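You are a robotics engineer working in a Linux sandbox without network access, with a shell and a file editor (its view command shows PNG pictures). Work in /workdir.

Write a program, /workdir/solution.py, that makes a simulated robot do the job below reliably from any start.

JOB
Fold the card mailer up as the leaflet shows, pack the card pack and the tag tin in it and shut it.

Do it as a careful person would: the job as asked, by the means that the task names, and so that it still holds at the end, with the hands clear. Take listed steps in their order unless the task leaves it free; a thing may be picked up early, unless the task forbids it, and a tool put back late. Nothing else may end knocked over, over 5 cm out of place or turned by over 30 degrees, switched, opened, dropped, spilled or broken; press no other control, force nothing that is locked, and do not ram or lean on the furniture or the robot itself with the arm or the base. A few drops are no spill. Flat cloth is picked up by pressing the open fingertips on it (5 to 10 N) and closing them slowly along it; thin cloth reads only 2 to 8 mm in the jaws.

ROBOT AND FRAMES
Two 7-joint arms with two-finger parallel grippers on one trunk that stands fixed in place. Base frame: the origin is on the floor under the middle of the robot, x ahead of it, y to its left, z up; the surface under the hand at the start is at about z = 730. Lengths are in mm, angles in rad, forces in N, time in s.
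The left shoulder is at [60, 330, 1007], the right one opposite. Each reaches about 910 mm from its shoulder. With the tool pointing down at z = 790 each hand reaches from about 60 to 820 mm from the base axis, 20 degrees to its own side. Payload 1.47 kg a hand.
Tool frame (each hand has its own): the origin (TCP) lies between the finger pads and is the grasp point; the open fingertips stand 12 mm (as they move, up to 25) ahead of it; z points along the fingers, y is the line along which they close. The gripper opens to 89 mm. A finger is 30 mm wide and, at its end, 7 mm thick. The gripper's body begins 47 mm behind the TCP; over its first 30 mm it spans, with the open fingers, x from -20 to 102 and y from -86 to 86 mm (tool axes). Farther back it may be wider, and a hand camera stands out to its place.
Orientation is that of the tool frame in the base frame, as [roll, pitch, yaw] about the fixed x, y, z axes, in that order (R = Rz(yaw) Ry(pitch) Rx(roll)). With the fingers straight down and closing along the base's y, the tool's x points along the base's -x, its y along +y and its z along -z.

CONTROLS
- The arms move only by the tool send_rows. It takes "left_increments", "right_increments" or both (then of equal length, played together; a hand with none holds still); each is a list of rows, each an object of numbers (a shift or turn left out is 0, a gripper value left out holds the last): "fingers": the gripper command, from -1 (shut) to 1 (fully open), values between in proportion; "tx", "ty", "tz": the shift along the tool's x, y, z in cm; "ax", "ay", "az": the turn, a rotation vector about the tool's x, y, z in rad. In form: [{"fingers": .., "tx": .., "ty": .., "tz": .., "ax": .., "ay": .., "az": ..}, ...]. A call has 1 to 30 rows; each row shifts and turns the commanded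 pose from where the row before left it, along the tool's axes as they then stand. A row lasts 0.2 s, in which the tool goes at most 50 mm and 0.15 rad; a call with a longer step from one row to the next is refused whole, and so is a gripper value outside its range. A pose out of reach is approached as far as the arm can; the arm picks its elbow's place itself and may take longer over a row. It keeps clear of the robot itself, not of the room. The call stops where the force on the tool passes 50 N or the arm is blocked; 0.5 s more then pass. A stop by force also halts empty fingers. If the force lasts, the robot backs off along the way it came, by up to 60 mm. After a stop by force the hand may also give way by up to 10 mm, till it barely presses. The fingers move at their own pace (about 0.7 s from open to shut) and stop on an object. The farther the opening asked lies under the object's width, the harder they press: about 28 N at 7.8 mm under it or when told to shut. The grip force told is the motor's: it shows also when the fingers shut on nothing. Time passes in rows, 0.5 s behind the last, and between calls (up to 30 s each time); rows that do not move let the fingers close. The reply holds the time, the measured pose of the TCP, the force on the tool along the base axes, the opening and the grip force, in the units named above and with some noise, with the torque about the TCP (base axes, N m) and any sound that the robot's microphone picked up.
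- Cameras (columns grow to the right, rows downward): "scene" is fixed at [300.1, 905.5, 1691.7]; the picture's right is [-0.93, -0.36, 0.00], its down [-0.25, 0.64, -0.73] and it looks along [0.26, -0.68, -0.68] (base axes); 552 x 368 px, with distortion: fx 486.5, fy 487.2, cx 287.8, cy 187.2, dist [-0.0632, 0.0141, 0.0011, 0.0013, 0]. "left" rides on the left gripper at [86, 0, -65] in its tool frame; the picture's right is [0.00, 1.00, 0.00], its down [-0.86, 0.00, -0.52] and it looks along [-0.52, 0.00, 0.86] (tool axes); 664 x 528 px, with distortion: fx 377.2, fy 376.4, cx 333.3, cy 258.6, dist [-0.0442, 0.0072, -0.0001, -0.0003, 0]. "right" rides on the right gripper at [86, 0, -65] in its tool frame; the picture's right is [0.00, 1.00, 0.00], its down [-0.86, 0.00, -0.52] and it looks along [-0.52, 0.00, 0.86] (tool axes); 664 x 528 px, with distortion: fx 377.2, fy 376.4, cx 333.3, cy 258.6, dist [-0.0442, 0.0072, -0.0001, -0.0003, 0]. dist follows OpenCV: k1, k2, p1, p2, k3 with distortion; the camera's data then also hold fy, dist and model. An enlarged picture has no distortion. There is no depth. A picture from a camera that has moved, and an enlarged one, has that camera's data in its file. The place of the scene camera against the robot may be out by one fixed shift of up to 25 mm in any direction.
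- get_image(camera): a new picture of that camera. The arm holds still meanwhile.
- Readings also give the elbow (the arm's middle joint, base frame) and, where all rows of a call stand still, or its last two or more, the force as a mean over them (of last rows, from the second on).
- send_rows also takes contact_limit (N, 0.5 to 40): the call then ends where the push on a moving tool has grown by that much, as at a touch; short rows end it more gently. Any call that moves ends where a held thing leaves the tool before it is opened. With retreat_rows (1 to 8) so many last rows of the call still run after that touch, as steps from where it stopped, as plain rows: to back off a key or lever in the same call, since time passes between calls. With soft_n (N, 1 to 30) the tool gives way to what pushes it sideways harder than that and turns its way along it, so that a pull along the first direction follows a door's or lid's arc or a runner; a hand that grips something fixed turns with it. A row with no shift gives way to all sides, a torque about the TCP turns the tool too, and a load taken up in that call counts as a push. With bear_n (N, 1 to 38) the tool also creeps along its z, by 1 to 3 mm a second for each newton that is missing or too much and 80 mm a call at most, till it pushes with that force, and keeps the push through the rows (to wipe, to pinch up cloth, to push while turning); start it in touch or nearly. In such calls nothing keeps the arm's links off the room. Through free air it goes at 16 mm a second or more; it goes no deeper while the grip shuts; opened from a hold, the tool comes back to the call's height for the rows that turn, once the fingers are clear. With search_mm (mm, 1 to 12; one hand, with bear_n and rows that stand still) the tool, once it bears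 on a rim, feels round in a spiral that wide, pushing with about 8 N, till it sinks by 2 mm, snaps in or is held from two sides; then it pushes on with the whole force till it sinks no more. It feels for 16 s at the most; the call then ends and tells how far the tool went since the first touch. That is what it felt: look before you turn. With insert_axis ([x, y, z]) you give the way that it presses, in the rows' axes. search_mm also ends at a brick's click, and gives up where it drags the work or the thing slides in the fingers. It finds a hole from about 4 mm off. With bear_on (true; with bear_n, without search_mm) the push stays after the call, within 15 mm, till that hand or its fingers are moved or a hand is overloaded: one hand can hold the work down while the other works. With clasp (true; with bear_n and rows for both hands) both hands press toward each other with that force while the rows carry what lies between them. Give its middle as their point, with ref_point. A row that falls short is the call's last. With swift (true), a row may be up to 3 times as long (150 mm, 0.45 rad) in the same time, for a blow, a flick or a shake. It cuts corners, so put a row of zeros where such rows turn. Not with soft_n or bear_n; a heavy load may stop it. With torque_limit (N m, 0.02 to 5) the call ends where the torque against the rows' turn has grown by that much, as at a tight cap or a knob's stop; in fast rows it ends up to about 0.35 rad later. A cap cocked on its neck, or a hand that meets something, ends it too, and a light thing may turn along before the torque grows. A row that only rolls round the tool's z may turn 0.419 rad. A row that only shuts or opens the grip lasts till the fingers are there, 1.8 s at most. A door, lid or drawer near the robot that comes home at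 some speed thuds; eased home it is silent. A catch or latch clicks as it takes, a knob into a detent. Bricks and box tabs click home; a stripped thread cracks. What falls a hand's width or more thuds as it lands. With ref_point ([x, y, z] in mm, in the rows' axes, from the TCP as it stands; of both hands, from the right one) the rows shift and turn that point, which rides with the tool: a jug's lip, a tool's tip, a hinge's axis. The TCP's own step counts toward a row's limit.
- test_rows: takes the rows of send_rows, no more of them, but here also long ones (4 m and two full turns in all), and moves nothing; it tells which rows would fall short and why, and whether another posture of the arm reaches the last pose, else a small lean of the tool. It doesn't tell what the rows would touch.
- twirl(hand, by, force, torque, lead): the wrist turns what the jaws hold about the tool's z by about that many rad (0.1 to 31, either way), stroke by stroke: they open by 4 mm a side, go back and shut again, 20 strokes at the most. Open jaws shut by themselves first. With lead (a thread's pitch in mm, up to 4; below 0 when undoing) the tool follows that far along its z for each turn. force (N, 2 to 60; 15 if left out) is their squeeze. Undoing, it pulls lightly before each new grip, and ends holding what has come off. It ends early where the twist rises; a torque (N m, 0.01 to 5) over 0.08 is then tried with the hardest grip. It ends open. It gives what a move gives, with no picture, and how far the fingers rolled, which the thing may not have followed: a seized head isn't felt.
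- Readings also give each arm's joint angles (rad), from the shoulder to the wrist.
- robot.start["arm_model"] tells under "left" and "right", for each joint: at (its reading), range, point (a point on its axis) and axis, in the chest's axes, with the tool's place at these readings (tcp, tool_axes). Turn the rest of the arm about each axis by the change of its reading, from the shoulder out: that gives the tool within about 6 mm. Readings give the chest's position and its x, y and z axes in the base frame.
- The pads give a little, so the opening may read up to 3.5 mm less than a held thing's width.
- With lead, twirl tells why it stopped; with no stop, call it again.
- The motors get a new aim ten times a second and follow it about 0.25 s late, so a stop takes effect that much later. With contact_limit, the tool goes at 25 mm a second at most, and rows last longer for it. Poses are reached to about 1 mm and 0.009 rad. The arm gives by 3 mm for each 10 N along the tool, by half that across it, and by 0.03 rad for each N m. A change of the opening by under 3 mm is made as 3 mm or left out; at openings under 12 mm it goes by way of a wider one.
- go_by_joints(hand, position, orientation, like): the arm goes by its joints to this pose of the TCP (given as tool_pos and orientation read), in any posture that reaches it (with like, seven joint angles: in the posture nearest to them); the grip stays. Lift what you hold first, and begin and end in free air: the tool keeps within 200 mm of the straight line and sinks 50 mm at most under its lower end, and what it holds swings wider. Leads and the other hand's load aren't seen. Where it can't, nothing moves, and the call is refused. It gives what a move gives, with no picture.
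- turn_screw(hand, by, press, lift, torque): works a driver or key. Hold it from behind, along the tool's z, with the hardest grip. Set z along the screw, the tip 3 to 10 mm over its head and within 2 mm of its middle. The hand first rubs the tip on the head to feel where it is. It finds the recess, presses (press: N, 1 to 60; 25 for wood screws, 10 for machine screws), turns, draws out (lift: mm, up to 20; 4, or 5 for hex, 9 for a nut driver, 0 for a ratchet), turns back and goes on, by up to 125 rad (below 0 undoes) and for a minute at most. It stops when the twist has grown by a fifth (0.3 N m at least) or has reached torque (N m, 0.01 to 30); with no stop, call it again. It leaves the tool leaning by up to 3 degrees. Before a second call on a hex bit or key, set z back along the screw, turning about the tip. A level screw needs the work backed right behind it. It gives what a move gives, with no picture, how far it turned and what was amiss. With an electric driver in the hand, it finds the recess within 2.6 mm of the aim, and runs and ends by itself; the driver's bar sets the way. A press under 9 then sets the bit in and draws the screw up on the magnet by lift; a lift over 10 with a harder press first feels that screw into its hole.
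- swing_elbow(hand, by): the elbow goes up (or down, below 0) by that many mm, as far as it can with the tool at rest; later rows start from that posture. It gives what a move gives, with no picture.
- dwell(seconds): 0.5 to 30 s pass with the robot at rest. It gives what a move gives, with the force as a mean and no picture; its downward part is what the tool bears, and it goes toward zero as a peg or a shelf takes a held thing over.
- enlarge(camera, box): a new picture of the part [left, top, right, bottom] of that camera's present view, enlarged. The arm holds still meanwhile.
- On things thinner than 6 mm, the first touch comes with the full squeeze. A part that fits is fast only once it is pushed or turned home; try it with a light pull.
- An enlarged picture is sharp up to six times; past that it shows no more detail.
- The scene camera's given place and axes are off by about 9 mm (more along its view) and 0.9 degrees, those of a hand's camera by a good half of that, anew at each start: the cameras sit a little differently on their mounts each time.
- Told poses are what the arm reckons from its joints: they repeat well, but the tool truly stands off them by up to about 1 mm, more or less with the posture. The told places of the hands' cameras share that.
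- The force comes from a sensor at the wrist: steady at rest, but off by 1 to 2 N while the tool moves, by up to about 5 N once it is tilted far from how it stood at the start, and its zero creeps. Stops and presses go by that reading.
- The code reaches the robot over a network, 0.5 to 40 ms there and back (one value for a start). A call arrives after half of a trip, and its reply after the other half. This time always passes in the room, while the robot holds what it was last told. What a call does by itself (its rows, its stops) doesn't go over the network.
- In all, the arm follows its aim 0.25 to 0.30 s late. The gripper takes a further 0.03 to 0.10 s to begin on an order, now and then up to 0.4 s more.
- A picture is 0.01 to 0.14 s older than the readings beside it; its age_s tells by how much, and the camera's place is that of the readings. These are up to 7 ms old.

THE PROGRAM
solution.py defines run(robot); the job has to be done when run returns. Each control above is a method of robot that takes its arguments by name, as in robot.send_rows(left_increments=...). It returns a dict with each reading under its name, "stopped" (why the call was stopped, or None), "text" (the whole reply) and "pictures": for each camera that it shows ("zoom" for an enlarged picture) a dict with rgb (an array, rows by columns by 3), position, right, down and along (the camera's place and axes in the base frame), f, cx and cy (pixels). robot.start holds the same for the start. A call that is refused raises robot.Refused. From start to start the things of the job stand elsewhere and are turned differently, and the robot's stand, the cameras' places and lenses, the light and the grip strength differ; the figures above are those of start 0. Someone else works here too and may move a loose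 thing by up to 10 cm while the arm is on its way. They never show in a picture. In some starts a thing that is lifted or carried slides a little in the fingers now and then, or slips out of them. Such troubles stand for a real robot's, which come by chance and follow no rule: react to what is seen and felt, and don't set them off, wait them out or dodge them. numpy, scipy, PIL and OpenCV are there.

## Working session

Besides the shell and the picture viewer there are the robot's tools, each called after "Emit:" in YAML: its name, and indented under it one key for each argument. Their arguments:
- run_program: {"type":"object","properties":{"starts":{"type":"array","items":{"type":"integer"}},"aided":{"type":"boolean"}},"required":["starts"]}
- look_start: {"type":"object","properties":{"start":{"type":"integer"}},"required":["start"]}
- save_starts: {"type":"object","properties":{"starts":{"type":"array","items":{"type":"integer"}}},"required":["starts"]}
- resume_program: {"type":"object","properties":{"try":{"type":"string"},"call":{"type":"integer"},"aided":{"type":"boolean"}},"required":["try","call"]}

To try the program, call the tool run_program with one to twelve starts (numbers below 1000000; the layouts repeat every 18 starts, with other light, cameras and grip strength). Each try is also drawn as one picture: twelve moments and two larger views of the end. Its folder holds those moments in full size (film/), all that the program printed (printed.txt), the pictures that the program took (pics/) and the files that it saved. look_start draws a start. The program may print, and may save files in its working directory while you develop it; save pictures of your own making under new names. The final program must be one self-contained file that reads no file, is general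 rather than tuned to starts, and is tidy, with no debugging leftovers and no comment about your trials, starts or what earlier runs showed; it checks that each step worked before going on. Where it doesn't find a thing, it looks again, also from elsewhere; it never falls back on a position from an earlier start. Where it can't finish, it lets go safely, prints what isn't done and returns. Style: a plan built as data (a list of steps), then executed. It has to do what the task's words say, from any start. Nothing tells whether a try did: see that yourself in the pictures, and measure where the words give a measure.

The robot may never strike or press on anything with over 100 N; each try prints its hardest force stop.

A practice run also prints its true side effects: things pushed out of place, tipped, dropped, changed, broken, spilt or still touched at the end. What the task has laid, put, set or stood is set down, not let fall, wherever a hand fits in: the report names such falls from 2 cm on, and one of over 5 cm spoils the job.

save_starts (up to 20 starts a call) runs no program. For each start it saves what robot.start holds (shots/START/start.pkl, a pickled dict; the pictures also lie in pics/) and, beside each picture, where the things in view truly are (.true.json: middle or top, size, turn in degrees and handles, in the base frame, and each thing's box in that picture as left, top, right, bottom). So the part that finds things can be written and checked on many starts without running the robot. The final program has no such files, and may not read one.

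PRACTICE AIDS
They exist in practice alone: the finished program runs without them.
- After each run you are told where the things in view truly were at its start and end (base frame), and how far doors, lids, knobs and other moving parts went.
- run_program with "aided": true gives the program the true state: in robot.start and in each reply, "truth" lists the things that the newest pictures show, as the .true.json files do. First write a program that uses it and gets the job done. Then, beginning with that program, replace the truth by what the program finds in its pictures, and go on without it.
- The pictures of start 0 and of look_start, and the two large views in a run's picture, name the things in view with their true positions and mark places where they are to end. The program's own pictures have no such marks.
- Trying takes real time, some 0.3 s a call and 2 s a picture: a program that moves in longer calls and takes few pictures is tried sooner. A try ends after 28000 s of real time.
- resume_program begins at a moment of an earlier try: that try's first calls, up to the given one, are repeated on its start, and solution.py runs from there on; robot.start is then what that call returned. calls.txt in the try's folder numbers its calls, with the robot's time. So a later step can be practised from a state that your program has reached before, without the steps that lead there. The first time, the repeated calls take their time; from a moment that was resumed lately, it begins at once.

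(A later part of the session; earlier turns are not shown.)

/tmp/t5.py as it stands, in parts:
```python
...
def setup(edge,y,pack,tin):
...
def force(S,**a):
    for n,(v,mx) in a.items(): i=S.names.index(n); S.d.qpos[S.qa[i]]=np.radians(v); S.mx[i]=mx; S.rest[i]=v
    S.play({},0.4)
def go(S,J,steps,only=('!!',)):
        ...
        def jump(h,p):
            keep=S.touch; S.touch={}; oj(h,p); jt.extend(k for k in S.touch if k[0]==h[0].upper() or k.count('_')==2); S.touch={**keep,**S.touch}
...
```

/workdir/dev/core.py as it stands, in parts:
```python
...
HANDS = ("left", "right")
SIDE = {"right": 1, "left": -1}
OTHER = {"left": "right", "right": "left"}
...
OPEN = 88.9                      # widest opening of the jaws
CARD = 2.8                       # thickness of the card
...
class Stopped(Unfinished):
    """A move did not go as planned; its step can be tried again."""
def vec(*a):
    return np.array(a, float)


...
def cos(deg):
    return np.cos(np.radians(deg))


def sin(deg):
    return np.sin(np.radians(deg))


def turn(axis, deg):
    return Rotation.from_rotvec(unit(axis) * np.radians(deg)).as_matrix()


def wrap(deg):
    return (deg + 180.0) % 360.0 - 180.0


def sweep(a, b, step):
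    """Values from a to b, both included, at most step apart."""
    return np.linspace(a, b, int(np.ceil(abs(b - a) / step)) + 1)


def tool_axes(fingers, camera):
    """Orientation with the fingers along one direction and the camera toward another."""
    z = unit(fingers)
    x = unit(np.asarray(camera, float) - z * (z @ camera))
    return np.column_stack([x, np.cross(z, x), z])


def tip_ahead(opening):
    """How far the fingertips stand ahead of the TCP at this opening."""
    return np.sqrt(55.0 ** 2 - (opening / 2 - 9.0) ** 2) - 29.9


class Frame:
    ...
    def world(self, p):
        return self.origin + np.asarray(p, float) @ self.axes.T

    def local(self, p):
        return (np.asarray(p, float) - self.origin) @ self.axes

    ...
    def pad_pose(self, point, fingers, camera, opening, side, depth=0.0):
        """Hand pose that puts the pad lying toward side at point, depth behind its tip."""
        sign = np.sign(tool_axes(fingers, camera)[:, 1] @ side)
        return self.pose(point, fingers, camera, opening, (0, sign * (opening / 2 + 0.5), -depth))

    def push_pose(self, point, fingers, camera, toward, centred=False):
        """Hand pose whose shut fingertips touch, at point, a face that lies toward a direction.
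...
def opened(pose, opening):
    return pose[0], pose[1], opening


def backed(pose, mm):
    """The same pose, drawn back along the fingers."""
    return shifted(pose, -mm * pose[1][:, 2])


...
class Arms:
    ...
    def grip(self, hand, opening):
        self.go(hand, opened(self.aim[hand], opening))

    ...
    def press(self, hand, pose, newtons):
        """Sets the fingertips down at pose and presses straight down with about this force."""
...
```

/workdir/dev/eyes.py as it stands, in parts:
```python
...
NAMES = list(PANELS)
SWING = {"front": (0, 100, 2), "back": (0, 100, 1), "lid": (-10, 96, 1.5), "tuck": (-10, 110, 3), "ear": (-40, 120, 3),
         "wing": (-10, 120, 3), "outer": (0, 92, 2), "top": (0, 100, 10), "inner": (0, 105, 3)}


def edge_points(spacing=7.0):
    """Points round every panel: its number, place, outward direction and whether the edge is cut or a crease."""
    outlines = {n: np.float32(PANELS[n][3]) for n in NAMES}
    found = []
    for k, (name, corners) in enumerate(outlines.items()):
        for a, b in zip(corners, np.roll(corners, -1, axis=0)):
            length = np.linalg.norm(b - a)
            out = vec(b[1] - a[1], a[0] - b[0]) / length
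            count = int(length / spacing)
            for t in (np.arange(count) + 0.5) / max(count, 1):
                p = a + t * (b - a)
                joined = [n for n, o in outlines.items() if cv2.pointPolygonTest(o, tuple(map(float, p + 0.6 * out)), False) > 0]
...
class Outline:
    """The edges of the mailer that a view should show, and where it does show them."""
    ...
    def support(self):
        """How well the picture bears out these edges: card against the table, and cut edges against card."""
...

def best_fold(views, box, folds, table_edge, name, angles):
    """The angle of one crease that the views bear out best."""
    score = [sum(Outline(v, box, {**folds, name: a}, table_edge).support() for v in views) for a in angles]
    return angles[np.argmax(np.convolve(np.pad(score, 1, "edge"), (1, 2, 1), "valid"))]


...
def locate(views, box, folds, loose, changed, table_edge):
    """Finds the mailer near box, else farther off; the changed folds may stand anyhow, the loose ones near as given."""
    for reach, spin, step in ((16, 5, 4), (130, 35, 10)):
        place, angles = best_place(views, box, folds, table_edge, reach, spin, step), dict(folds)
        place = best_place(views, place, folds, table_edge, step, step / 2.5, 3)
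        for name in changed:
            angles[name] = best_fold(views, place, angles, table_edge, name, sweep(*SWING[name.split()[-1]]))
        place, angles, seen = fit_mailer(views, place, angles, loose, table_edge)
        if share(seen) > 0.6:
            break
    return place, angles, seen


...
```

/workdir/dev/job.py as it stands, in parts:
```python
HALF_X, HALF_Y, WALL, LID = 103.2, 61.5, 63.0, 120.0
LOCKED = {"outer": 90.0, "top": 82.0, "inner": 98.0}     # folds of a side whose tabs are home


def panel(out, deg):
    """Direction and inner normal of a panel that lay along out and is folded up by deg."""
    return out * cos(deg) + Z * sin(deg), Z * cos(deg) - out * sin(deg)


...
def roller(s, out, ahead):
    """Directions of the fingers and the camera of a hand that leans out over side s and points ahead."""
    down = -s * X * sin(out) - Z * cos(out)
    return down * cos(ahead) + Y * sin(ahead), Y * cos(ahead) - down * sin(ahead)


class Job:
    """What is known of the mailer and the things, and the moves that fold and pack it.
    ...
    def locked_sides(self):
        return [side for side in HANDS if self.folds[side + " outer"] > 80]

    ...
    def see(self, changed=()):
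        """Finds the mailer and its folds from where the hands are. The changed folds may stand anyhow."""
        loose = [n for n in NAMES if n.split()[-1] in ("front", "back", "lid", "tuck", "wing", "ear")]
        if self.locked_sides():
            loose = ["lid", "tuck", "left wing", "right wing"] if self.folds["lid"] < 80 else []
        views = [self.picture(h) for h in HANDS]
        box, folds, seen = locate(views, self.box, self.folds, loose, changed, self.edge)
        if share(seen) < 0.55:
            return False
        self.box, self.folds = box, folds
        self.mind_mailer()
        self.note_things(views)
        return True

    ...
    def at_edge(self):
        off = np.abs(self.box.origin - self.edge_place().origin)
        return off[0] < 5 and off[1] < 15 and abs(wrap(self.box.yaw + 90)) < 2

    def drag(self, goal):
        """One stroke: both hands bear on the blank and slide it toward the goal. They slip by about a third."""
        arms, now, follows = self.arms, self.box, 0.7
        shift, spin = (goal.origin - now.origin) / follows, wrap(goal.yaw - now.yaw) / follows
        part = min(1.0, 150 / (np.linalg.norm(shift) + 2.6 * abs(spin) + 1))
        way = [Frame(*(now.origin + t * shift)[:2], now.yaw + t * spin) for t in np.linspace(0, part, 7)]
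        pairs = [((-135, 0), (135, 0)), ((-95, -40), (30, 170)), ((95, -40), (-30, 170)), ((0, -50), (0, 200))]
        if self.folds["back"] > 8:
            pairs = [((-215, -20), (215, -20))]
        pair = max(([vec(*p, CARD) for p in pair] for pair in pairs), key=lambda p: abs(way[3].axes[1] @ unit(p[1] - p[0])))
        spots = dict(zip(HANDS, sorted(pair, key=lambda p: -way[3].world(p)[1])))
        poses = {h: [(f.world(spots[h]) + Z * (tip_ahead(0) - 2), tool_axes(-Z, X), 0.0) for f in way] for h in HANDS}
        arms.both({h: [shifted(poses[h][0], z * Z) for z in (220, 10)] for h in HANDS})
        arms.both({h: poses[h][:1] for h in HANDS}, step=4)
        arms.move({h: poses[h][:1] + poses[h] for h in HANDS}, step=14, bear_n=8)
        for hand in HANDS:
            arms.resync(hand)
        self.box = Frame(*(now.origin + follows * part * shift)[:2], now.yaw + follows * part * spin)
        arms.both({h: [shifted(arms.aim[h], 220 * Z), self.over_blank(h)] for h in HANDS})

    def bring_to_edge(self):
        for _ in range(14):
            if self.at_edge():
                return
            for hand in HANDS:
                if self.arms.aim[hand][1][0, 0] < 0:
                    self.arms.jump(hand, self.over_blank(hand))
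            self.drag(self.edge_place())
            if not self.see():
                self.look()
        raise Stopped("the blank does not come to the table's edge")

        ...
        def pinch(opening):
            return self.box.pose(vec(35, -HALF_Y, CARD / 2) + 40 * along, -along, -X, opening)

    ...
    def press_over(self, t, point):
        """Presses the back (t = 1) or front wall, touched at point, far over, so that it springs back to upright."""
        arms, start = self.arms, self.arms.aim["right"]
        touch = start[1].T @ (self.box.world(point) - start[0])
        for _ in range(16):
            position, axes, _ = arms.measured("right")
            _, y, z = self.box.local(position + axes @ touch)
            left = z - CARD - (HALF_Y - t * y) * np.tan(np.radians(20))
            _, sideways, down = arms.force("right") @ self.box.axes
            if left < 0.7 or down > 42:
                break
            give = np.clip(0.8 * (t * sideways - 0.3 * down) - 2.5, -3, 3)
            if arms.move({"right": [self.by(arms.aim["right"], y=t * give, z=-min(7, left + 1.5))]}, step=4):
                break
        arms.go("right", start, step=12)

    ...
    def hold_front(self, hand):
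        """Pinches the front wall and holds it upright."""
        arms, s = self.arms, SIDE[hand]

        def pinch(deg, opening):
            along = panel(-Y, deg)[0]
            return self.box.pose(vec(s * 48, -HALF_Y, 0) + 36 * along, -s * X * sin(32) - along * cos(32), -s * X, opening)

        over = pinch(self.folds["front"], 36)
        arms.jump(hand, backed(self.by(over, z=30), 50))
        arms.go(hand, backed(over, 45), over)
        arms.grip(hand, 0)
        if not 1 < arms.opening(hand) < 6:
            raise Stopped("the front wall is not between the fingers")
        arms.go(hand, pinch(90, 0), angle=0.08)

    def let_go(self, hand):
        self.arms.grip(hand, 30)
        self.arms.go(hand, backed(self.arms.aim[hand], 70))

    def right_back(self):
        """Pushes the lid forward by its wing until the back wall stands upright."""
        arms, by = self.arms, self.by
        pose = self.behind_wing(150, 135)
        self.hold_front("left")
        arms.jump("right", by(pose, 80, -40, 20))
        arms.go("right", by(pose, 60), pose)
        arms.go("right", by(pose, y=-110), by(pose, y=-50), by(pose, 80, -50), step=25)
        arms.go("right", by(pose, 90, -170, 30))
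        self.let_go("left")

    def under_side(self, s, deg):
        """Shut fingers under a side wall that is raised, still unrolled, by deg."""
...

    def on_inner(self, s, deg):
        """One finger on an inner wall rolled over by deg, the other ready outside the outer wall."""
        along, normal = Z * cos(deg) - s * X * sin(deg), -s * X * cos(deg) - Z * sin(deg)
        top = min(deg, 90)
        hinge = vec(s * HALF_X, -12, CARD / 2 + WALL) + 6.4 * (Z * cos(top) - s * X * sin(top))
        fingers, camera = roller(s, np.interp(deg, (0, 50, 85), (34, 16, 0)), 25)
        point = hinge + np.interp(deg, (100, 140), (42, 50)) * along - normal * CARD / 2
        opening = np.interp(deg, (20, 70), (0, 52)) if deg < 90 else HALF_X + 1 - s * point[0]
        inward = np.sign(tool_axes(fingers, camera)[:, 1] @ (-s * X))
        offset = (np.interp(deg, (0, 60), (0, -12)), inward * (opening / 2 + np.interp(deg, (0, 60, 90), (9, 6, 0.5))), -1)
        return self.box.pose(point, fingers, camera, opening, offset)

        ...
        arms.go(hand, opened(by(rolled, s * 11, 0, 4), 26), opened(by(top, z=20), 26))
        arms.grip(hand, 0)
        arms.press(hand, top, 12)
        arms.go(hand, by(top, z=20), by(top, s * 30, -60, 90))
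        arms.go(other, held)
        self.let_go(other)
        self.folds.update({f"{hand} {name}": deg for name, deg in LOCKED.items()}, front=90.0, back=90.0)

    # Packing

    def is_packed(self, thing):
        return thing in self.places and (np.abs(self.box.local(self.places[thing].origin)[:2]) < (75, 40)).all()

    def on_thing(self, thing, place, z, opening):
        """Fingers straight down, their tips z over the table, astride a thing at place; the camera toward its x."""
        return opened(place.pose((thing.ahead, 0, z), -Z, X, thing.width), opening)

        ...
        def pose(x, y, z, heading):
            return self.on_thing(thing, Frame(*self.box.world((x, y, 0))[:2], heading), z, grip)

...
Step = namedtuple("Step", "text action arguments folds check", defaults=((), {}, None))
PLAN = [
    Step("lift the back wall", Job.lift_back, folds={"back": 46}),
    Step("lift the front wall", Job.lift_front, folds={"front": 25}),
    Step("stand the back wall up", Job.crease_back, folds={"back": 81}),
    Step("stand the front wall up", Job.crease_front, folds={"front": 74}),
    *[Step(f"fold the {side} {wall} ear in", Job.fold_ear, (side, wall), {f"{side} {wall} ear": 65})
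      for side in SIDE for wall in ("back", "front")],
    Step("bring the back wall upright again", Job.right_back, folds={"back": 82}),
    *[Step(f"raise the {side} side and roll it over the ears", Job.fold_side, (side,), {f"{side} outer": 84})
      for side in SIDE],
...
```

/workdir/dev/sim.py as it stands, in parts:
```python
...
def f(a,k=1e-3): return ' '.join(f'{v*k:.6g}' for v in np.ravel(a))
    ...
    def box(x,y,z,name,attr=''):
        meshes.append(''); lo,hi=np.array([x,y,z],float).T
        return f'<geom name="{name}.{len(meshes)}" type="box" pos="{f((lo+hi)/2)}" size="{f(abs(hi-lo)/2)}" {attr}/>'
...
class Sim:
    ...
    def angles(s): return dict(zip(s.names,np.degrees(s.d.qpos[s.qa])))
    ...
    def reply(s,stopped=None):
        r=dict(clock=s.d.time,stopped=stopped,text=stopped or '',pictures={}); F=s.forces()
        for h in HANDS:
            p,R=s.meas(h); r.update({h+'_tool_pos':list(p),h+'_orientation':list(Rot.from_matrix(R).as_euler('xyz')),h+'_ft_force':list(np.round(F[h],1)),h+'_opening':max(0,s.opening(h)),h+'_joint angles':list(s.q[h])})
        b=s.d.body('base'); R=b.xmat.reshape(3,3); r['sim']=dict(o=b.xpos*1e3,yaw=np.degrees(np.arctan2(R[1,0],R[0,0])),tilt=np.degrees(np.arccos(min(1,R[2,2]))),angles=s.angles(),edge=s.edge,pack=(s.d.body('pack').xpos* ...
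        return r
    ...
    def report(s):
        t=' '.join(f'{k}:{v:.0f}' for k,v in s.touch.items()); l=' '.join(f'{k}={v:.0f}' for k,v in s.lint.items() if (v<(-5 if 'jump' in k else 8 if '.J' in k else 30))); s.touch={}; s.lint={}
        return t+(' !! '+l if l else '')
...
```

Emit:
run_program:
  starts: [7,12]
  aided: true

```text
start 7: the program ran to its end; ended at 88 s after 59 calls; force stops 0; side effects: none; picture: runs/035_start7/film.png
truly, at the start (base frame, mm): card mailer middle [446.0, 111.0, 731.0], turned -119.0 degrees; card pack middle [486.0, 425.0, 739.0], turned -139.0 degrees; card mailer inside top [449.0, 109.0, 733.0], turned -119.0 degrees; tag tin middle [549.0, -181.0, 739.0], turned -90.0 degrees; card mailer right back ear middle [466.0, -44.0, 731.0], turned to 0.0 degrees (shut 90.0, open 0.0); card mailer right inner wall middle [349.0, -68.0, 731.0], turned to 0.0 degrees (shut 90.0, open 0.0); card mailer right lid wing middle [554.0, -79.0, 731.0], turned to 0.0 degrees (shut 90.0, open 0.0); card mailer right wall top middle [365.0, -38.0, 731.0], turned to 0.0 degrees (shut 90.0, open 0.0); card mailer right outer wall middle [382.0, -7.0, 731.0], turned to 0.0 degrees (shut 90.0, open 0.0); card mailer back wall middle [528.0, 67.0, 731.0], turned to -0.0 degrees (shut 90.0, open 0.0); card mailer lid middle [608.0, 23.0, 731.0], turned to -0.0 degrees (shut 90.0, open 0.0); card mailer left inner wall middle [543.0, 291.0, 731.0], turned to 0.0 degrees (shut 90.0, open 0.0); card mailer right front ear middle [305.0, 43.0, 731.0], turned to -0.0 degrees (shut 90.0, open 0.0); card mailer left wall top middle [527.0, 261.0, 731.0], turned to 0.0 degrees (shut 90.0, open 0.0); leaf pane middle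 [496.0, 608.0, 739.0], turned 0.0 degrees; card mailer left front ear middle [426.0, 267.0, 731.0], turned to -0.0 degrees (shut 90.0, open 0.0)
truly, at the end (base frame, mm): card mailer middle [505.0, 125.0, 732.0], turned -124.0 degrees; card pack middle [486.0, 425.0, 739.0], turned -139.0 degrees; card mailer inside top [509.0, 122.0, 733.0], turned -124.0 degrees; card mailer left outer wall middle [582.0, 236.0, 732.0], turned to -0.0 degrees (shut 90.0, open 0.0); card mailer right outer wall middle [429.0, 13.0, 732.0], turned to 0.0 degrees (shut 90.0, open 0.0); card mailer left wall top middle [601.0, 265.0, 732.0], turned to 0.7 degrees (shut 90.0, open 0.0); card mailer right wall top middle [409.0, -15.0, 732.0], turned to 0.3 degrees (shut 90.0, open 0.0); card mailer left inner wall middle [621.0, 293.0, 732.0], turned to 0.1 degrees (shut 90.0, open 0.0); card mailer right inner wall middle [390.0, -44.0, 732.0], turned to 0.1 degrees (shut 90.0, open 0.0); card mailer right back ear middle [509.0, -32.0, 732.0], turned to 0.2 degrees (shut 90.0, open 0.0); card mailer left back ear middle [653.0, 178.0, 732.0], turned to 0.1 degrees (shut 90.0, open 0.0); card mailer left front ear middle [502.0, 282.0, 732.0], turned to 0.1 degrees (shut 90.0, open 0.0); card mailer right front ear middle [358.0, 72.0, 732.0], turned to 0.2 degrees (shut 90.0, open 0.0); card mailer back wall middle [582.0, 72.0, 732.0], turned to 0.0 degrees (shut 90.0, open 0.0); card mailer front wall middle [429.0, 177.0, 732.0], turned to 0.2 degrees (shut 90.0, open 0.0); card mailer right lid wing middle [593.0, -75.0, 732.0], turned to 0.1 degrees (shut 90.0, open 0.0)
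truly, parts that move: card mailer right back ear turns from 90 (shut) to 0 (open) degrees: 0 at the start, 0 to 0.2 on the way, 0.2 at the end; card mailer right inner wall turns from 90 (shut) to 0 (open) degrees: 0 at the start, 0 to 0.2 on the way, 0.1 at the end; card mailer right lid wing turns from 90 (shut) to 0 (open) degrees: 0 at the start, 0 to 0.1 on the way, 0.1 at the end; card mailer right wall top turns from 90 (shut) to 0 (open) degrees: 0 at the start, -0.1 to 0.8 on the way, 0.3 at the end; card mailer right outer wall turns from 90 (shut) to 0 (open) degrees: 0 at the start, -0.1 to 0 on the way, 0 at the end; card mailer back wall turns from 90 (shut) to 0 (open) degrees: -0 at the start, -0.1 to -0 on the way, 0 at the end; card mailer lid turns from 90 (shut) to 0 (open) degrees: -0 at the start, -0 to -0 on the way, -0 at the end; card mailer left inner wall turns from 90 (shut) to 0 (open) degrees: 0 at the start, 0 to 0.1 on the way, 0.1 at the end
8 14 0 0 -1 [0.45 0.01] 0.3 [[3.0, -0.0, 7.0], [3.0, -0.0, 8.0]]
8 14 0 0 1 [0.62 0.06] -1.9 [[-4.0, 0.0, 10.0], [-5.0, -0.0, 9.0]]
3 14 0 0 -1 [0.28 0.03] 1.2 [[2.0, 0.0, 5.0], [1.0, -0.0, 2.0]]
3 14 0 0 1 [0.3  0.05] -0.9 [[-1.0, -0.0, 3.0], [-2.0, -1.0, 3.0]]
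18 14 0 0 -1 [ 0.47 -0.02] 0.3 [[7.0, 1.0, 19.0], [6.0, -0.0, 16.0]]
18 14 0 0 1 [0.67 0.06] -2.5 [[-7.0, 1.0, 18.0], [-7.0, -1.0, 17.0]]
8 3 0 0 -1 [ 0.52 -0.01] 0.4 [[3.0, 0.0, 7.0], [3.0, -0.0, 7.0]]
8 3 0 0 1 [0.68 0.05] -2.4 [[-3.0, -0.0, 6.0], [-4.0, -0.0, 8.0]]
8 14 50 0 -1 [0.44 0.01] 1.2 [[2.0, 0.0, 7.0], [4.0, -0.0, 8.0]]
8 14 50 0 1 [0.72 0.08] -2.6 [[-4.0, -0.0, 9.0], [-5.0, 0.0, 9.0]]
8 14 50 12 -1 [0.48 0.02] 1.3 [[3.0, 0.0, 6.0], [2.0, -0.0, 4.0]]
8 14 50 12 1 [0.68 0.04] -2.5 [[-5.0, 0.0, 12.0], [-6.0, -0.0, 13.0]]

start 12: the program ran to its end; ended at 92 s after 59 calls; force stops 0; side effects: none; picture: runs/035_start12/film.png
truly, at the start (base frame, mm): card mailer middle [573.0, -30.0, 731.0], turned -81.0 degrees; card pack middle [652.0, 276.0, 739.0], turned 18.0 degrees; card mailer inside top [577.0, -30.0, 733.0], turned -81.0 degrees; tag tin middle [661.0, -371.0, 739.0], turned -88.0 degrees; card mailer right front ear middle [503.0, -170.0, 731.0], turned to -0.0 degrees (shut 90.0, open 0.0); leaf pane middle [593.0, 542.0, 739.0], turned -94.0 degrees; card mailer front wall middle [482.0, -45.0, 731.0], turned to 0.0 degrees (shut 90.0, open 0.0); card mailer right outer wall middle [594.0, -164.0, 731.0], turned to 0.0 degrees (shut 90.0, open 0.0); card mailer right wall top middle [600.0, -198.0, 731.0], turned to 0.0 degrees (shut 90.0, open 0.0); card mailer right inner wall middle [605.0, -232.0, 731.0], turned to 0.0 degrees (shut 90.0, open 0.0); leaf pane middle [596.0, 459.0, 739.0], turned 0.0 degrees; leaf frame middle [709.0, 709.0, 736.0], turned -90.0 degrees; large silicone mat middle [710.0, 710.0, 731.0], turned -90.0 degrees; leaf pane middle [695.0, 525.0, 739.0], turned 38.0 degrees;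 card mailer right back ear middle [684.0, -142.0, 731.0], turned to 0.0 degrees (shut 90.0, open 0.0); leaf pane middle [701.0, 447.0, 739.0], turned 144.0 degrees
truly, at the end (base frame, mm): card mailer middle [602.0, -34.0, 732.0], turned -80.0 degrees; card pack middle [652.0, 276.0, 739.0], turned 18.0 degrees; card mailer inside top [606.0, -33.0, 733.0], turned -80.0 degrees; tag tin middle [661.0, -371.0, 739.0], turned -88.0 degrees; card mailer right outer wall middle [625.0, -167.0, 732.0], turned to -0.0 degrees (shut 90.0, open 0.0); card mailer left outer wall middle [580.0, 99.0, 731.0], turned to 0.0 degrees (shut 90.0, open 0.0); card mailer right wall top middle [631.0, -201.0, 732.0], turned to 0.7 degrees (shut 90.0, open 0.0); card mailer left wall top middle [574.0, 134.0, 732.0], turned to 0.5 degrees (shut 90.0, open 0.0); card mailer right inner wall middle [636.0, -235.0, 732.0], turned to -0.0 degrees (shut 90.0, open 0.0); card mailer left inner wall middle [568.0, 167.0, 732.0], turned to 0.1 degrees (shut 90.0, open 0.0); card mailer left back ear middle [672.0, 107.0, 732.0], turned to 0.1 degrees (shut 90.0, open 0.0); card mailer right back ear middle [714.0, -144.0, 732.0], turned to 0.2 degrees (shut 90.0, open 0.0); card mailer right front ear middle [533.0, -175.0, 732.0], turned to 0.1 degrees (shut 90.0, open 0.0); card mailer left front ear middle [491.0, 76.0, 732.0], turned to 0.1 degrees (shut 90.0, open 0.0); card mailer back wall middle [694.0, -18.0, 732.0], turned to 0.0 degrees (shut 90.0, open 0.0); card mailer front wall middle [511.0, -49.0, 732.0], turned to 0.1 degrees (shut 90.0, open 0.0)
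truly, parts that move: card mailer right front ear turns from 90 (shut) to 0 (open) degrees: -0 at the start, -0 to 0.1 on the way, 0.1 at the end; card mailer front wall turns from 90 (shut) to 0 (open) degrees: 0 at the start, 0 to 0.2 on the way, 0.1 at the end; card mailer right outer wall turns from 90 (shut) to 0 (open) degrees: 0 at the start, -0.1 to 0 on the way, -0 at the end; card mailer right wall top turns from 90 (shut) to 0 (open) degrees: 0 at the start, 0 to 1.4 on the way, 0.7 at the end; card mailer right inner wall turns from 90 (shut) to 0 (open) degrees: 0 at the start, 0 to 0 on the way, -0 at the end; card mailer right back ear turns from 90 (shut) to 0 (open) degrees: 0 at the start, 0 to 0.2 on the way, 0.2 at the end; card mailer left front ear turns from 90 (shut) to 0 (open) degrees: -0 at the start, -0 to 0.1 on the way, 0.1 at the end; card mailer left inner wall turns from 90 (shut) to 0 (open) degrees: 0 at the start, 0 to 0.1 on the way, 0.1 at the end
8 14 0 0 -1 [ 0.46 -0.01] -0.5 [[3.0, 1.0, 8.0], [3.0, -0.0, 7.0]]
8 14 0 0 1 [ 0.54 -0.02] 0.5 [[-4.0, -0.0, 10.0], [-4.0, 1.0, 8.0]]
3 14 0 0 -1 [ 0.31 -0.01] -0.7 [[2.0, 1.0, 5.0], [1.0, -1.0, 3.0]]
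3 14 0 0 1 [0.32 0.  ] -0.1 [[-1.0, 0.0, 3.0], [-2.0, 0.0, 3.0]]
18 14 0 0 -1 [ 0.45 -0.  ] -0.2 [[7.0, 2.0, 16.0], [8.0, -1.0, 18.0]]
18 14 0 0 1 [ 0.63 -0.02] 0.8 [[-8.0, 0.0, 17.0], [-8.0, -0.0, 18.0]]
8 3 0 0 -1 [ 0.54 -0.  ] -0.2 [[4.0, 1.0, 8.0], [3.0, -0.0, 9.0]]
8 3 0 0 1 [ 0.62 -0.01] 0.7 [[-3.0, 0.0, 7.0], [-5.0, 0.0, 9.0]]
8 14 50 0 -1 [ 0.5 -0. ] -0.3 [[3.0, 1.0, 8.0], [3.0, 0.0, 5.0]]
8 14 50 0 1 [ 0.58 -0.02] 0.4 [[-4.0, -1.0, 8.0], [-6.0, 0.0, 9.0]]
8 14 50 12 -1 [0.51 0.01] 0.3 [[3.0, 0.0, 5.0], [3.0, -0.0, 7.0]]
8 14 50 12 1 [ 0.61 -0.01] 0.4 [[-8.0, 0.0, 14.0], [-10.0, -1.0, 14.0]]
```

```bash
cd /workdir; python3 - <<'E'
s=open('dev/eyes.py').read()
def rep(a,b):
    global s
    assert s.count(a)==1,(s.count(a),a); s=s.replace(a,b)
rep('''SWING = {"front": (0, 100, 2), "back": (0, 100, 1), "lid": (-10, 96, 1.5), "tuck": (-10, 110, 3), "ear": (-40, 120, 3),
         "wing": (-10, 120, 3), "outer": (0, 92, 2), "top": (0, 100, 10), "inner": (0, 105, 3)}
''','''SWING = {"front": (0, 100, 2), "back": (0, 100, 1), "lid": (-10, 96, 1.5), "tuck": (-10, 110, 3), "ear": (-40, 120, 3),
         "wing": (-10, 120, 3)}


def stands(name):
    """The folds that a crease may stand at, in order. A side wall may be straight, curled or rolled home."""
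    side, kind = name.split()[0], name.split()[-1]
    if kind != "outer":
        return [{name: deg} for deg in sweep(*SWING[kind])]
    sprung = [(deg, 4, 4) for deg in range(0, 64, 4)] + [(deg, 38, inner) for inner in (10, 45) for deg in range(20, 72, 4)]
    shapes = [dict(zip((name, side + " top", side + " inner"), shape)) for shape in sprung + [(90, 82, 98)] * 2]
    for home in shapes[-2:]:
        home.update(dict.fromkeys(("front", "back", side + " front ear", side + " back ear"), 90))
    return shapes
''')
rep('''def best_fold(views, box, folds, table_edge, name, angles):
    """The angle of one crease that the views bear out best."""
    score = [sum(Outline(v, box, {**folds, name: a}, table_edge).support() for v in views) for a in angles]
    return angles[np.argmax(np.convolve(np.pad(score, 1, "edge"), (1, 2, 1), "valid"))]
''','''def best_fold(views, box, folds, table_edge, name):
    """The folds with this crease at the stand that the views bear out best."""
    trials = [{**folds, **stand} for stand in stands(name)]
    score = [sum(Outline(v, box, trial, table_edge).support() for v in views) for trial in trials]
    return trials[np.argmax(np.convolve(np.pad(score, 1, "edge"), (1, 2, 1), "valid"))]
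''')
rep('''            angles[name] = best_fold(views, place, angles, table_edge, name, sweep(*SWING[name.split()[-1]]))''','''            angles = best_fold(views, place, angles, table_edge, name)''')
open('dev/eyes.py','w').write(s)

s=open('dev/job.py').read()
rep('''LOCKED = {"outer": 90.0, "top": 82.0, "inner": 98.0}     # folds of a side whose tabs are home
''','')
rep('''        self.box, self.folds = box, folds
''','''        self.box, self.folds = box, folds
        if self.locked_sides():
            self.folds.update(front=90.0, back=90.0)
''')
rep('''        return off[0] < 5 and off[1] < 15 and abs(wrap(self.box.yaw + 90)) < 2''','''        return off[0] < 6 and off[1] < 15 and abs(wrap(self.box.yaw + 90)) < 3''')
rep('''They slip by about a third."""
        arms, now, follows = self.arms, self.box, 0.7''','''It follows them half the way."""
        arms, now, follows = self.arms, self.box, 0.5''')
rep('''Z * (tip_ahead(0) - 2), tool''','''Z * (tip_ahead(0) - 1.5), tool''')
rep('''poses[h][:1] + poses[h] for h in HANDS}, step=14, bear_n=8)''','''poses[h][:1] * 2 + poses[h] for h in HANDS}, step=10, bear_n=14)''')
rep('for _ in range(14):','for _ in range(16):')
rep('''np.tan(np.radians(20))''','''np.tan(np.radians(12))''')
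rep('''down > 42:''','''down > 33:''')
rep('''z=-min(7, left + 1.5))''','''z=-min(7 if down < 12 else 3, left + 1.5))''')
rep('''        over = pinch(self.folds["front"], 36)''','''        over = pinch(90 if self.locked_sides() else 80, 52)''')
rep('''        self.hold_front("left")
        arms.jump("right", by(pose, 80, -40, 20))
        arms.go("right", by(pose, 60), pose)
        arms.go("right", by(pose, y=-110), by(pose, y=-50), by(pose, 80, -50), step=25)
        arms.go("right", by(pose, 90, -170, 30))
        self.let_go("left")
''','''        arms.jump("right", by(pose, 80, -40, 20))
        arms.go("right", by(pose, 60), pose)
        arms.go("right", by(pose, y=-110), by(pose, y=-50), by(pose, 80, -50), step=25)
        arms.go("right", by(pose, 120, -130, 0))
''')
a=s.index('    def on_inner(self'); b=s.index('    # Packing')
s=s[:a]+'''    def raise_side(self, hand):
        """Tips the tray by its held front wall, gets the fingers under the side wall and swings it up."""
        arms, by, s, other = self.arms, self.by, SIDE[hand], OTHER[hand]
        under = self.under_side(s, 14)
        arms.jump(hand, by(under, s * 45, 0, 70))
        arms.go(hand, by(under, s * 45))
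        held, (reach, deg) = arms.aim[other], (HALF_X, 9) if self.locked_sides() else (234, 6.5)
        pivot, tilt = self.box.world((-s * reach, 0, 0)), turn(self.box.axes @ Y, -s * deg)
        arms.go(other, (pivot + tilt @ (held[0] - pivot), tilt @ held[1], 0), step=10, angle=0.04)
        arms.go(hand, under, step=20)
        arms.go(other, held, by(held, z=-3), step=10, angle=0.04)
        arms.go(hand, *[self.under_side(s, a) for a in sweep(14, 90, 8)])

    def raise_curled_side(self, hand):
        """Takes a side that has sprung open between the fingers and swings it up."""
        arms, s = self.arms, SIDE[hand]

        def astride(deg):
            point = vec(s * (HALF_X + 2), -12, 0) + 50 * panel(s * X, deg)[0]
            return self.box.pad_pose(point, *roller(s, 34, 25), OPEN, s * X)

        way = [astride(a) for a in sweep(max(18, self.folds[hand + " outer"] - 20), 88, 8)]
        arms.go(OTHER[hand], self.by(arms.aim[OTHER[hand]], z=-3))
        arms.jump(hand, backed(way[0], 110))
        arms.go(hand, *way, step=20)

    def on_inner(self, s, deg):
        """One finger on an inner wall rolled over by deg, the other behind the outer wall."""
        along, normal = Z * cos(deg) - s * X * sin(deg), -s * X * cos(deg) - Z * sin(deg)
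        top, lean = min(deg, 90), np.interp(deg, (70, 90, 120), (34, 22, 0))
        hinge = vec(s * HALF_X, -12, CARD / 2 + WALL) + 6.4 * (Z * cos(top) - s * X * sin(top))
        fingers, camera = roller(s, lean, 25)
        point = hinge + np.interp(deg, (100, 140), (42, 50)) * along - normal * CARD / 2
        thick = np.interp(deg + lean, (70, 95), (8, 0.5))
        opening = max(0.0, (HALF_X + np.interp(deg, (20, 55, 75, 90), (-8, 11, 4, 1.5)) - s * point[0]) / cos(lean) - thick)
        inward = np.sign(tool_axes(fingers, camera)[:, 1] @ (-s * X))
        return self.box.pose(point, fingers, camera, opening, (np.interp(deg, (0, 60), (0, -12)), inward * (opening / 2 + thick), -1))

    def fold_side(self, hand):
        """Raises a side wall, rolls it over the ears and squeezes it until its tabs are home."""
        arms, by, s, other = self.arms, self.by, SIDE[hand], OTHER[hand]
        curled = self.folds[hand + " top"] > 20
        self.hold_front(other)
        if not self.locked_sides():
            self.right_back()
        if curled:
            self.raise_curled_side(hand)
        else:
            self.raise_side(hand)
        arms.go(hand, *[self.on_inner(s, a) for a in sweep(70 if curled else 0, 148, 4)], step=12)
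        rolled = arms.aim[hand]
        for lift in (2, 3, 4, 5, 6, 3, 5, 7):
            arms.go(hand, opened(by(rolled, s * 5, 0, lift), 26))
            arms.grip(hand, 0)
            if not 12 < arms.opening(hand) < 24:
                break
            arms.go(hand, rolled)
        if arms.opening(hand) > 12:
            raise Stopped("the tabs do not go home")
        top = self.box.push_pose((s * 99, 0, WALL + CARD), rolled[1][:, 2] @ self.box.axes, Y, -Z)
        arms.go(hand, opened(by(rolled, s * 11, 0, 4), 26), opened(by(top, z=20), 26))
        arms.grip(hand, 0)
        arms.press(hand, top, 12)
        arms.go(hand, by(top, z=20), by(top, s * 30, -60, 90))
        arms.go(other, by(arms.aim[other], z=3))
        self.let_go(other)
        self.folds.update(stands(hand + " outer")[-1])

'''+s[b:]
rep('''    Step("bring the back wall upright again", Job.right_back, folds={"back": 82}),
''','')
open('dev/job.py','w').write(s)
E
grep -n "fold_side\|w1[0-9]\|w2[0-9]" runs/02[45]_start3/printed.txt | head -20; sed -n 1,60p /tmp/t5.py
```

```text
import sys,time; sys.path.insert(0,'/workdir/dev')
import sim as SM, numpy as np, mujoco
g={}
for f in ('core.py','eyes.py','job.py'): exec(compile(open('/workdir/dev/'+f).read(),f,'exec'),g)
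globals().update({k:v for k,v in g.items() if not k.startswith('__')})
def nm(n):
    w=n.split(); return n if len(w)==1 else w[0][0]+''.join(w[1:]) if len(w)==2 else w[0][0]+w[1][0]+'ear'
def setup(edge,y,pack,tin):
    S=SM.Sim((edge+80,y),-90,edge,pack,tin); S.start['chest position']=[0,0,1007]; J=Job(S); J.edge=edge
    def see(changed=()):
        m=S.reply()['sim']; J.box=Frame(*m['o'][:2],m['yaw'])
        for n in J.folds: J.folds[n]=m['angles'][nm(n)]
        J.places[PACK]=Frame(*m['pack'][0][:2],m['pack'][1]); J.places[TIN]=Frame(*m['tin'][:2],0); J.mind_mailer(); return True
    def ft(v,th,*a):
        m=S.reply()['sim']; return Frame(*m['pack'][0][:2],m['pack'][1]) if th is PACK else Frame(*m['tin'][:2],0)
    g['find_thing']=ft; J.picture=lambda h:None; J.see=see; J.bring_to_edge=lambda:None; see(); J.look(); S.report()
    g0=J.arms._gaps; c0=J.arms.call; J.gl=[]; last=[0]
    def gaps(h,P): r=g0(h,P); last[0]=(h[0],len(P)-1,round(r.min()),round(r[0]),round(r[-1])); J.gl.append(last[0]); return r
    J.arms._gaps=gaps
    return S,J
def force(S,**a):
    for n,(v,mx) in a.items(): i=S.names.index(n); S.d.qpos[S.qa[i]]=np.radians(v); S.mx[i]=mx; S.rest[i]=v
    S.play({},0.4)
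def go(S,J,steps,only=('!!',)):
    for st in steps:
        jt=[]; oj=J.arms.jump
        def jump(h,p):
            keep=S.touch; S.touch={}; oj(h,p); jt.extend(k for k in S.touch if k[0]==h[0].upper() or k.count('_')==2); S.touch={**keep,**S.touch}
        J.arms.jump=jump; x=''
        try: st.action(J,*st.arguments)
        except Stopped as e: x=str(e); J.draw_back()
        try: J.look(list(st.folds))
        except Stopped as e: x+=str(e)
        J.arms.jump=oj; hit=[f'{k}:{v:.0f}' for k,v in S.touch.items() if ('table' in k or k.count('_')==2 or (('pack' in k or 'tin' in k) and 'pack' not in st.text))]
        rep=S.report(); print(' ',st.text[:26],{n[-9:]:round(J.folds[n]) for n in st.folds},np.round(J.box.origin[:2]),round(J.box.yaw),x,'JUMP' if jt else '',*jt,*hit,rep[rep.find('!!'):] if '!!' in rep else '',flush=True)
        t=[a for a in J.gl if a[1]>1 or a[2]<30]; J.gl.clear()
        if t: print('      ',*[f'{a[0]}{a[1]}:{a[2]}({a[3]},{a[4]})' for a in t])
        if not is_done(J,st):
            print('   not done')
            for n in st.folds:
                if 'outer' in n: k=n[0]; force(S,**{k+'outer':(90,175),k+'top':(82,175),k+'inner':(98,177)})
                else: force(S,**{nm(n):(88,160)})
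            J.see()
if __name__=='__main__':
    cases={'a':(250,120,(486,425,-139),(549,-181)),'b':(400,-30,(652,276,18),(661,-371)),'c':(300,70,(518,355,-13),(513,-232)),'d':(250,25,(531,279,-155),(502,-366)),'e':(400,100,(585,413,-159),(632,-201))}
    for c in sys.argv[1]:
        print(cases[c]); S,J=setup(*cases[c]); go(S,J,PLAN)
```

```bash
cd /workdir; grep -ihE "sq|click" runs/02[2-7]_start3/printed.txt | cut -c1-170 | head -24; dev/mk final; (time dev/r /tmp/t5.py b) 2>&1 | cut -c1-200
```

```text
94 squeezed d=-2,1,0 bw=73 l-0,1,5 r-6,6,46 
HEARD ' 1.0, 0.0], [-0.0001, 0.0, 1.0]]\nheard: click, click'
16 squeezed d=-2,3,0 rfe=90 riw=105 rwt=69 l1,2,6 r6,-5,11  lw3.3 rw13.2
19 squeezed d=-3,2,0 riw=102 rwt=78 l-2,0,6 r5,0,2  lw3.3 rw9.6
HEARD ' 1.0, 0.0], [-0.0003, 0.0, 1.0]]\nheard: click, click'
47 squeezed d=0,2,0 liw=75 lwt=89 l-3,1,2 r2,0,5  lw21.9 rw3.3
50 squeezed d=1,3,-1 liw=89 lwt=79 l-3,-1,3 r2,0,5  lw18.9 rw3.3
53 squeezed d=2,3,-1 liw=111 lwt=69 l-7,0,3 r4,1,5  lw9.6 rw3.3
HEARD '.0001], [-0.0004, -0.0001, 1.0]]\nheard: click, click'
(400, -30, (652, 276, 18), (661, -371))
  lift the back wall {'back': 58} [480. -30.] -90   !! l.J7=5 l.J4=7 r.J7=4 r.J4=5
       r1:7(40,72) r2:20(40,72) r2:40(40,72)
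  lift the front wall {'front': 35} [476. -24.] -90   !! l.J7=5 r.J7=4 r.J4=2
       r1:25(123,38) r2:38(123,38)
  stand the back wall up {'back': 94} [474. -24.] -90   !! l.J7=5 l.J4=7 r.J7=5
  stand the front wall up {'front': 91} [484. -25.] -88   !! l.J7=5 l.J4=7 r.J7=5 r.J4=4
       l1:21(130,35) l2:35(130,35)
  fold the right back ear in {' back ear': 96} [483. -25.] -88   !! l.J7=5 l.J4=7 r.J7=4 r.J5=5 r.J6=2
       l1:24(130,37) l2:37(130,37) r1:24(173,49) r2:49(173,49) r1:11(166,130) r2:58(166,130)
  fold the right front ear i {'front ear': 97} [483. -24.] -88   !! l.J7=5 l.J4=7 r.J7=4 r.J4=4
       l2:46(130,46)
  fold the left back ear in {' back ear': 97} [483. -25.] -88   !! r.J7=4 l.jump=-62 l.J7=5 l.J5=-1 r.J4=7
       r2:40(130,40)
  fold the left front ear in {'front ear': 97} [483. -25.] -88   !! r.J7=4 l.J7=5 l.J4=5 r.J4=7
       r2:41(130,41)
  raise the right side and r {'ght outer': 51} [483. -23.] -88   !! l.J7=5 l.J4=6 r.jump=-63 r.J7=3 r.J4=5 r.J5=-1
       r1:10(151,52) r2:48(151,52)
   not done
  raise the left side and ro {'eft outer': 89} [482. -24.] -88   !! r.J7=4 r.J4=6 l.jump=-62 l.J7=4 l.J4=5 l.J5=-1
       r1:9(130,9)
  pack the card pack {} [482. -24.] -88   !! l.J7=2 l.J4=7
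  pack the tag tin {} [484. -24.] -87   !! r.J7=4 r.J4=7
  fold the tuck flap {'tuck': 41} [500.  -7.] -89   !! l.J7=5 l.J4=6 r.J7=4 r.J4=6
       r2:55(151,55)
  fold the right wing {'ight wing': 92} [500.  -5.] -89   !! l.J7=5 l.J4=6 r.J7=4 r.J4=8
       l1:-9(130,7) l2:7(130,7) r1:24(146,92) r2:61(146,92)
  fold the left wing {'left wing': 74} [500.  -6.] -89   !! r.J7=4 r.J4=7 l.J7=5 l.J4=7
       r1:-3(130,5) r2:5(130,5) l1:-1(135,40) l2:40(135,40)
   not done
  shut the lid {'lid': 46} [508.  -5.] -71   !! l.J7=5 l.J4=7 r.jump=-58 r.J7=-1 r.J4=8 r.J5=0
       l1:19(130,26) l2:26(130,26) r1:2(141,45) r2:44(141,45) l1:27(95,27)
   not done

real	1m15.578s
user	1m15.072s
sys	0m0.164s
```

```bash
cd /workdir; sed -i 's/if not 12 < arms.opening(hand) < 24:/if not 12 < arms.opening(hand) < 28:/' dev/job.py; cat /tmp/t6.py; grep -n "def report" -A14 dev/sim.py; grep -n "jump" dev/sim.py
```

```text
exec(open('/tmp/t5.py').read().split("if __name__")[0])
def trace(S,J):
    m0=J.arms.move
    def move(ways,**k):
        r=m0(ways,**k); f=sys._getframe(1)
        while f.f_code.co_filename!='job.py' or f.f_code.co_name=='carry': f=f.f_back
        m=S.reply()['sim']; d=J.box.local(m['o'])
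        print('   ',f.f_code.co_name,f.f_lineno,f"d={d[0]:.0f},{d[1]:.0f},{wrap(m['yaw']-J.box.yaw):.0f}",S.report()); return r
    J.arms.move=move; return m0
if __name__=='__main__':
    S,J=setup(400,-30,(652,276,18),(661,-371)); go(S,J,PLAN[:2]); m0=trace(S,J); go(S,J,PLAN[2:3]); J.arms.move=m0; go(S,J,PLAN[3:4]); trace(S,J); go(S,J,PLAN[4:5]); J.arms.move=m0
    go(S,J,PLAN[5:12]); S.save('packed1'); trace(S,J); go(S,J,PLAN[12:13])
157:    def report(s):
158-        t=' '.join(f'{k}:{v:.0f}' for k,v in s.touch.items()); l=' '.join(f'{k}={v:.0f}' for k,v in s.lint.items() if (v<(-5 if 'jump' in k else 8 if '.J' in k else 30))); s.touch={}; s.lint={}
159-        return t+(' !! '+l if l else '')
160-    view=(35,30,1.0,(0,0,60))
161-    def draw(s,view=None):
162-        az,el,sc,c=view or s.view; b=s.d.body('base'); c=V(b.xpos[0]*1e3+c[1],b.xpos[1]*1e3-c[0],730+c[2]); az,el=np.radians([az,el])
163-        al=V(np.cos(az)*np.cos(el),np.sin(az)*np.cos(el),-np.sin(el)); ri=V(np.sin(az),-np.cos(az),0); dn=np.cross(al,ri); W,H=400,300
164-        from scipy.spatial import ConvexHull
165-        im=np.full((H,W,3),245,np.uint8); Z=np.full((H,W),1e9); m,d=s.m,s.d; yy,xx=np.mgrid[:H,:W]
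166-        for g in range(m.ngeom):
167-            n=s.gn[g]; z=m.geom_size[g]
168-            if m.geom_type[g]==7: i=m.geom_dataid[g]; v=m.mesh_vert[m.mesh_vertadr[i]:m.mesh_vertadr[i]+m.mesh_vertnum[i]]
169-            elif m.geom_type[g]==6: v=np.array([(a,b,e) for a in(-1,1) for b in(-1,1) for e in(-1,1)])*z
170-            else: v=np.array([(z[0]*np.cos(a),z[0]*np.sin(a),e*z[1]) for a in np.arange(12)*np.pi/6 for e in(-1,1)])
171-            v=(v@d.geom_xmat[g].reshape(3,3).T+d.geom_xpos[g])*1e3-c; u=np.stack([v@ri*sc+W/2,v@dn*sc+H/2,v@al*sc],1); Hh=ConvexHull(u)
7:exec(open('/workdir/dev/lib0.py').read().split('HANDS=')[0].replace('def tip_ahead','def _ta')); exec(open('/workdir/dev/lib1.py').read().split('def jump')[0])
109:                q,e=K.ik(*s.cmd[h],s.q[h],n=15); s.low(h[0]+'.jump',-abs(q-s.q[h]).max()*10); s.q[h]=q
158:        t=' '.join(f'{k}:{v:.0f}' for k,v in s.touch.items()); l=' '.join(f'{k}={v:.0f}' for k,v in s.lint.items() if (v<(-5 if 'jump' in k else 8 if '.J' in k else 30))); s.touch={}; s.lint={}
```

```bash
cd /workdir; cat > /tmp/t7.py <<'E'
exec(open('/tmp/t5.py').read().split("if __name__")[0])
def trace(S,J,names,n=3):
    m0=J.arms.move; g0=J.arms.go
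    def move(ways,**k):
        r=m0(ways,**k); f=sys._getframe(1)
        while f.f_code.co_filename!='job.py' or f.f_code.co_name=='carry': f=f.f_back
        m=S.reply()['sim']; d=J.box.local(m['o'])
        print('   ',f.f_code.co_name,f.f_lineno,f"d={d[0]:.0f},{d[1]:.0f},{wrap(m['yaw']-J.box.yaw):.0f}",*[f'{a}={m["angles"][a]:.0f}' for a in names],f"w{J.arms.opening('right'):.0f}",S.report()); return r
    def go(h,*p,**k):
        for i in range(0,len(p),n if len(p)>8 else 9): r=g0(h,*p[i:i+(n if len(p)>8 else 9)],**k)
        return r
    J.arms.move=move; J.arms.go=go; return m0
if __name__=='__main__':
    S,J=setup(400,-30,(652,276,18),(661,-371))
    for n in ('front','back'): force(S,**{n:(82,150)})
    for n in ('rfear','rbear','lfear','lbear'): force(S,**{n:(87,170)})
    J.see(); trace(S,J,['back','router','rtop','rinner']); go(S,J,PLAN[8:9])
E
dev/r /tmp/t7.py | cut -c1-170 | tail -42
```

```text
    hold_front 338 d=-1,-0,-0 back=82 router=0 rtop=-0 rinner=-0 w0 L_pad>front:51 !! l.J4=7
    right_back 349 d=-1,-0,-0 back=82 router=0 rtop=-0 rinner=-0 w0 L_pad>front:51 !! r.J7=5
    right_back 350 d=-1,-0,-0 back=85 router=0 rtop=-0 rinner=-0 w0 L_pad>front:51 R_bar>rwing:2 !! r.J7=5
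    right_back 351 d=-1,-0,-0 back=85 router=0 rtop=-0 rinner=-0 w0 L_pad>front:51 !! r.J7=5
    raise_side 368 d=-1,-0,-0 back=85 router=0 rtop=-0 rinner=-0 w0 L_pad>front:51 !! r.J7=6
    raise_side 371 d=-3,-0,0 back=85 router=0 rtop=-0 rinner=-0 w0 L_pad>front:51 !! l.J4=7
    raise_side 372 d=-3,-0,-0 back=85 router=0 rtop=-0 rinner=-0 w0 L_pad>front:51
    raise_side 373 d=-1,0,0 back=85 router=8 rtop=4 rinner=4 w0 L_pad>front:51 R_bar>rinner:1 !! l.J4=7
    raise_side 374 d=-1,0,0 back=85 router=19 rtop=8 rinner=8 w0 L_pad>front:51 R_bar>rinner:1 !! r.J4=8
    raise_side 374 d=-1,-0,-0 back=84 router=44 rtop=9 rinner=8 w0 L_pad>front:51 R_bar>rinner:2 !! r.J4=6
    raise_side 374 d=-1,-0,-0 back=84 router=67 rtop=8 rinner=8 w0 L_pad>front:51 R_bar>rinner:2 !! r.J4=5
    raise_side 374 d=-1,-0,-0 back=84 router=84 rtop=8 rinner=7 w0 L_pad>front:51 R_bar>rinner:2 R_plate>rinner:2 !! r.J4=5
    fold_side 412 d=-2,0,0 back=84 router=87 rtop=6 rinner=6 w0 L_pad>front:51 R_plate>rinner:2 !! r.J4=5
    fold_side 412 d=-2,1,1 back=84 router=91 rtop=10 rinner=9 w0 L_pad>front:51 R_plate>rinner:2 !! r.J4=6
    fold_side 412 d=-3,1,1 back=84 router=91 rtop=17 rinner=13 w20 L_pad>front:51 R_plate>rinner:4 !! r.J4=6
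    fold_side 412 d=-3,1,1 back=84 router=91 rtop=29 rinner=14 w40 L_pad>front:51 R_plate>rinner:4 R_pad>rinner:3 !! r.J4=6
    fold_side 412 d=-3,2,1 back=84 router=91 rtop=42 rinner=14 w59 L_pad>front:51 R_plate>rinner:1 R_pad>rinner:4 !! r.J4=6
    fold_side 412 d=-3,2,1 back=84 router=91 rtop=54 rinner=14 w61 L_pad>front:51 R_pad>rinner:4 !! r.J4=7
    fold_side 412 d=-3,2,1 back=84 router=91 rtop=67 rinner=14 w57 L_pad>front:51 R_pad>rinner:4 !! r.J4=7
    fold_side 412 d=-3,2,1 back=84 router=90 rtop=79 rinner=14 w53 L_pad>front:51 R_pad>rinner:4 !! r.J4=8
    fold_side 412 d=-3,2,1 back=85 router=91 rtop=89 rinner=15 w50 L_pad>front:51 R_pad>rinner:4
    fold_side 412 d=-3,2,1 back=85 router=91 rtop=93 rinner=24 w49 L_pad>front:51 R_pad>rinner:4
    fold_side 412 d=-3,2,1 back=86 router=90 rtop=95 rinner=34 w46 L_pad>front:51 R_pad>rinner:4
    fold_side 412 d=-3,2,1 back=86 router=90 rtop=96 rinner=45 w41 L_pad>front:51 R_pad>rinner:3
    fold_side 412 d=-2,2,1 back=86 router=90 rtop=96 rinner=53 w35 L_pad>front:51 R_pad>rinner:3
    fold_side 415 d=-1,1,0 back=86 router=89 rtop=94 rinner=63 w27 L_pad>front:51 R_pad>rinner:4 R_pad>router:3
    fold_side 416 d=-5,1,1 back=86 router=90 rtop=89 rinner=91 w7 L_pad>front:52 R_pad>router:51 R_pad>rinner:43
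    fold_side 423 d=-2,0,0 back=86 router=89 rtop=88 rinner=91 w26 L_pad>front:52 R_pad>router:19 R_pad>rinner:5 !! r.J5=7
    fold_side 424 d=-2,0,0 back=86 router=89 rtop=88 rinner=91 w0 L_pad>front:51 !! r.J5=7
    fold_side 425 d=-2,0,0 back=86 router=89 rtop=88 rinner=91 w0 L_pad>front:51 !! r.J5=7
    fold_side 425 d=-2,0,0 back=86 router=89 rtop=88 rinner=91 w0 L_pad>front:51 R_pad>rtop:5 !! r.J5=8
    fold_side 425 d=-2,0,0 back=86 router=89 rtop=88 rinner=91 w0 L_pad>front:51 R_pad>rtop:10
    fold_side 425 d=-2,0,0 back=85 router=89 rtop=88 rinner=91 w0 L_pad>front:51 R_pad>rtop:12
    fold_side 426 d=-2,0,0 back=85 router=89 rtop=88 rinner=91 w0 L_pad>front:51 R_pad>rtop:11 !! r.J5=4
    fold_side 427 d=-2,-0,0 back=85 router=89 rtop=88 rinner=91 w0 L_pad>front:51 !! l.J4=8
    let_go 341 d=-2,-0,0 back=85 router=89 rtop=88 rinner=91 w0 L_pad>front:51 !! l.J4=8
    let_go 342 d=-2,-0,0 back=85 router=89 rtop=88 rinner=91 w0  !! l.J4=7
    look 108 d=-2,-0,0 back=85 router=89 rtop=88 rinner=91 w0  !! l.J4=6
    look 108 d=-2,-0,0 back=85 router=89 rtop=88 rinner=91 w0 
    look 108 d=-2,-0,0 back=85 router=89 rtop=88 rinner=91 w0  !! l.J7=5 r.jump=-62 r.J5=-1
  raise the right side and r {'ght outer': 89} [480. -28.] -90   !! r.J5=0 r.J7=3
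       r1:12(149,50) r2:50(149,50)
```

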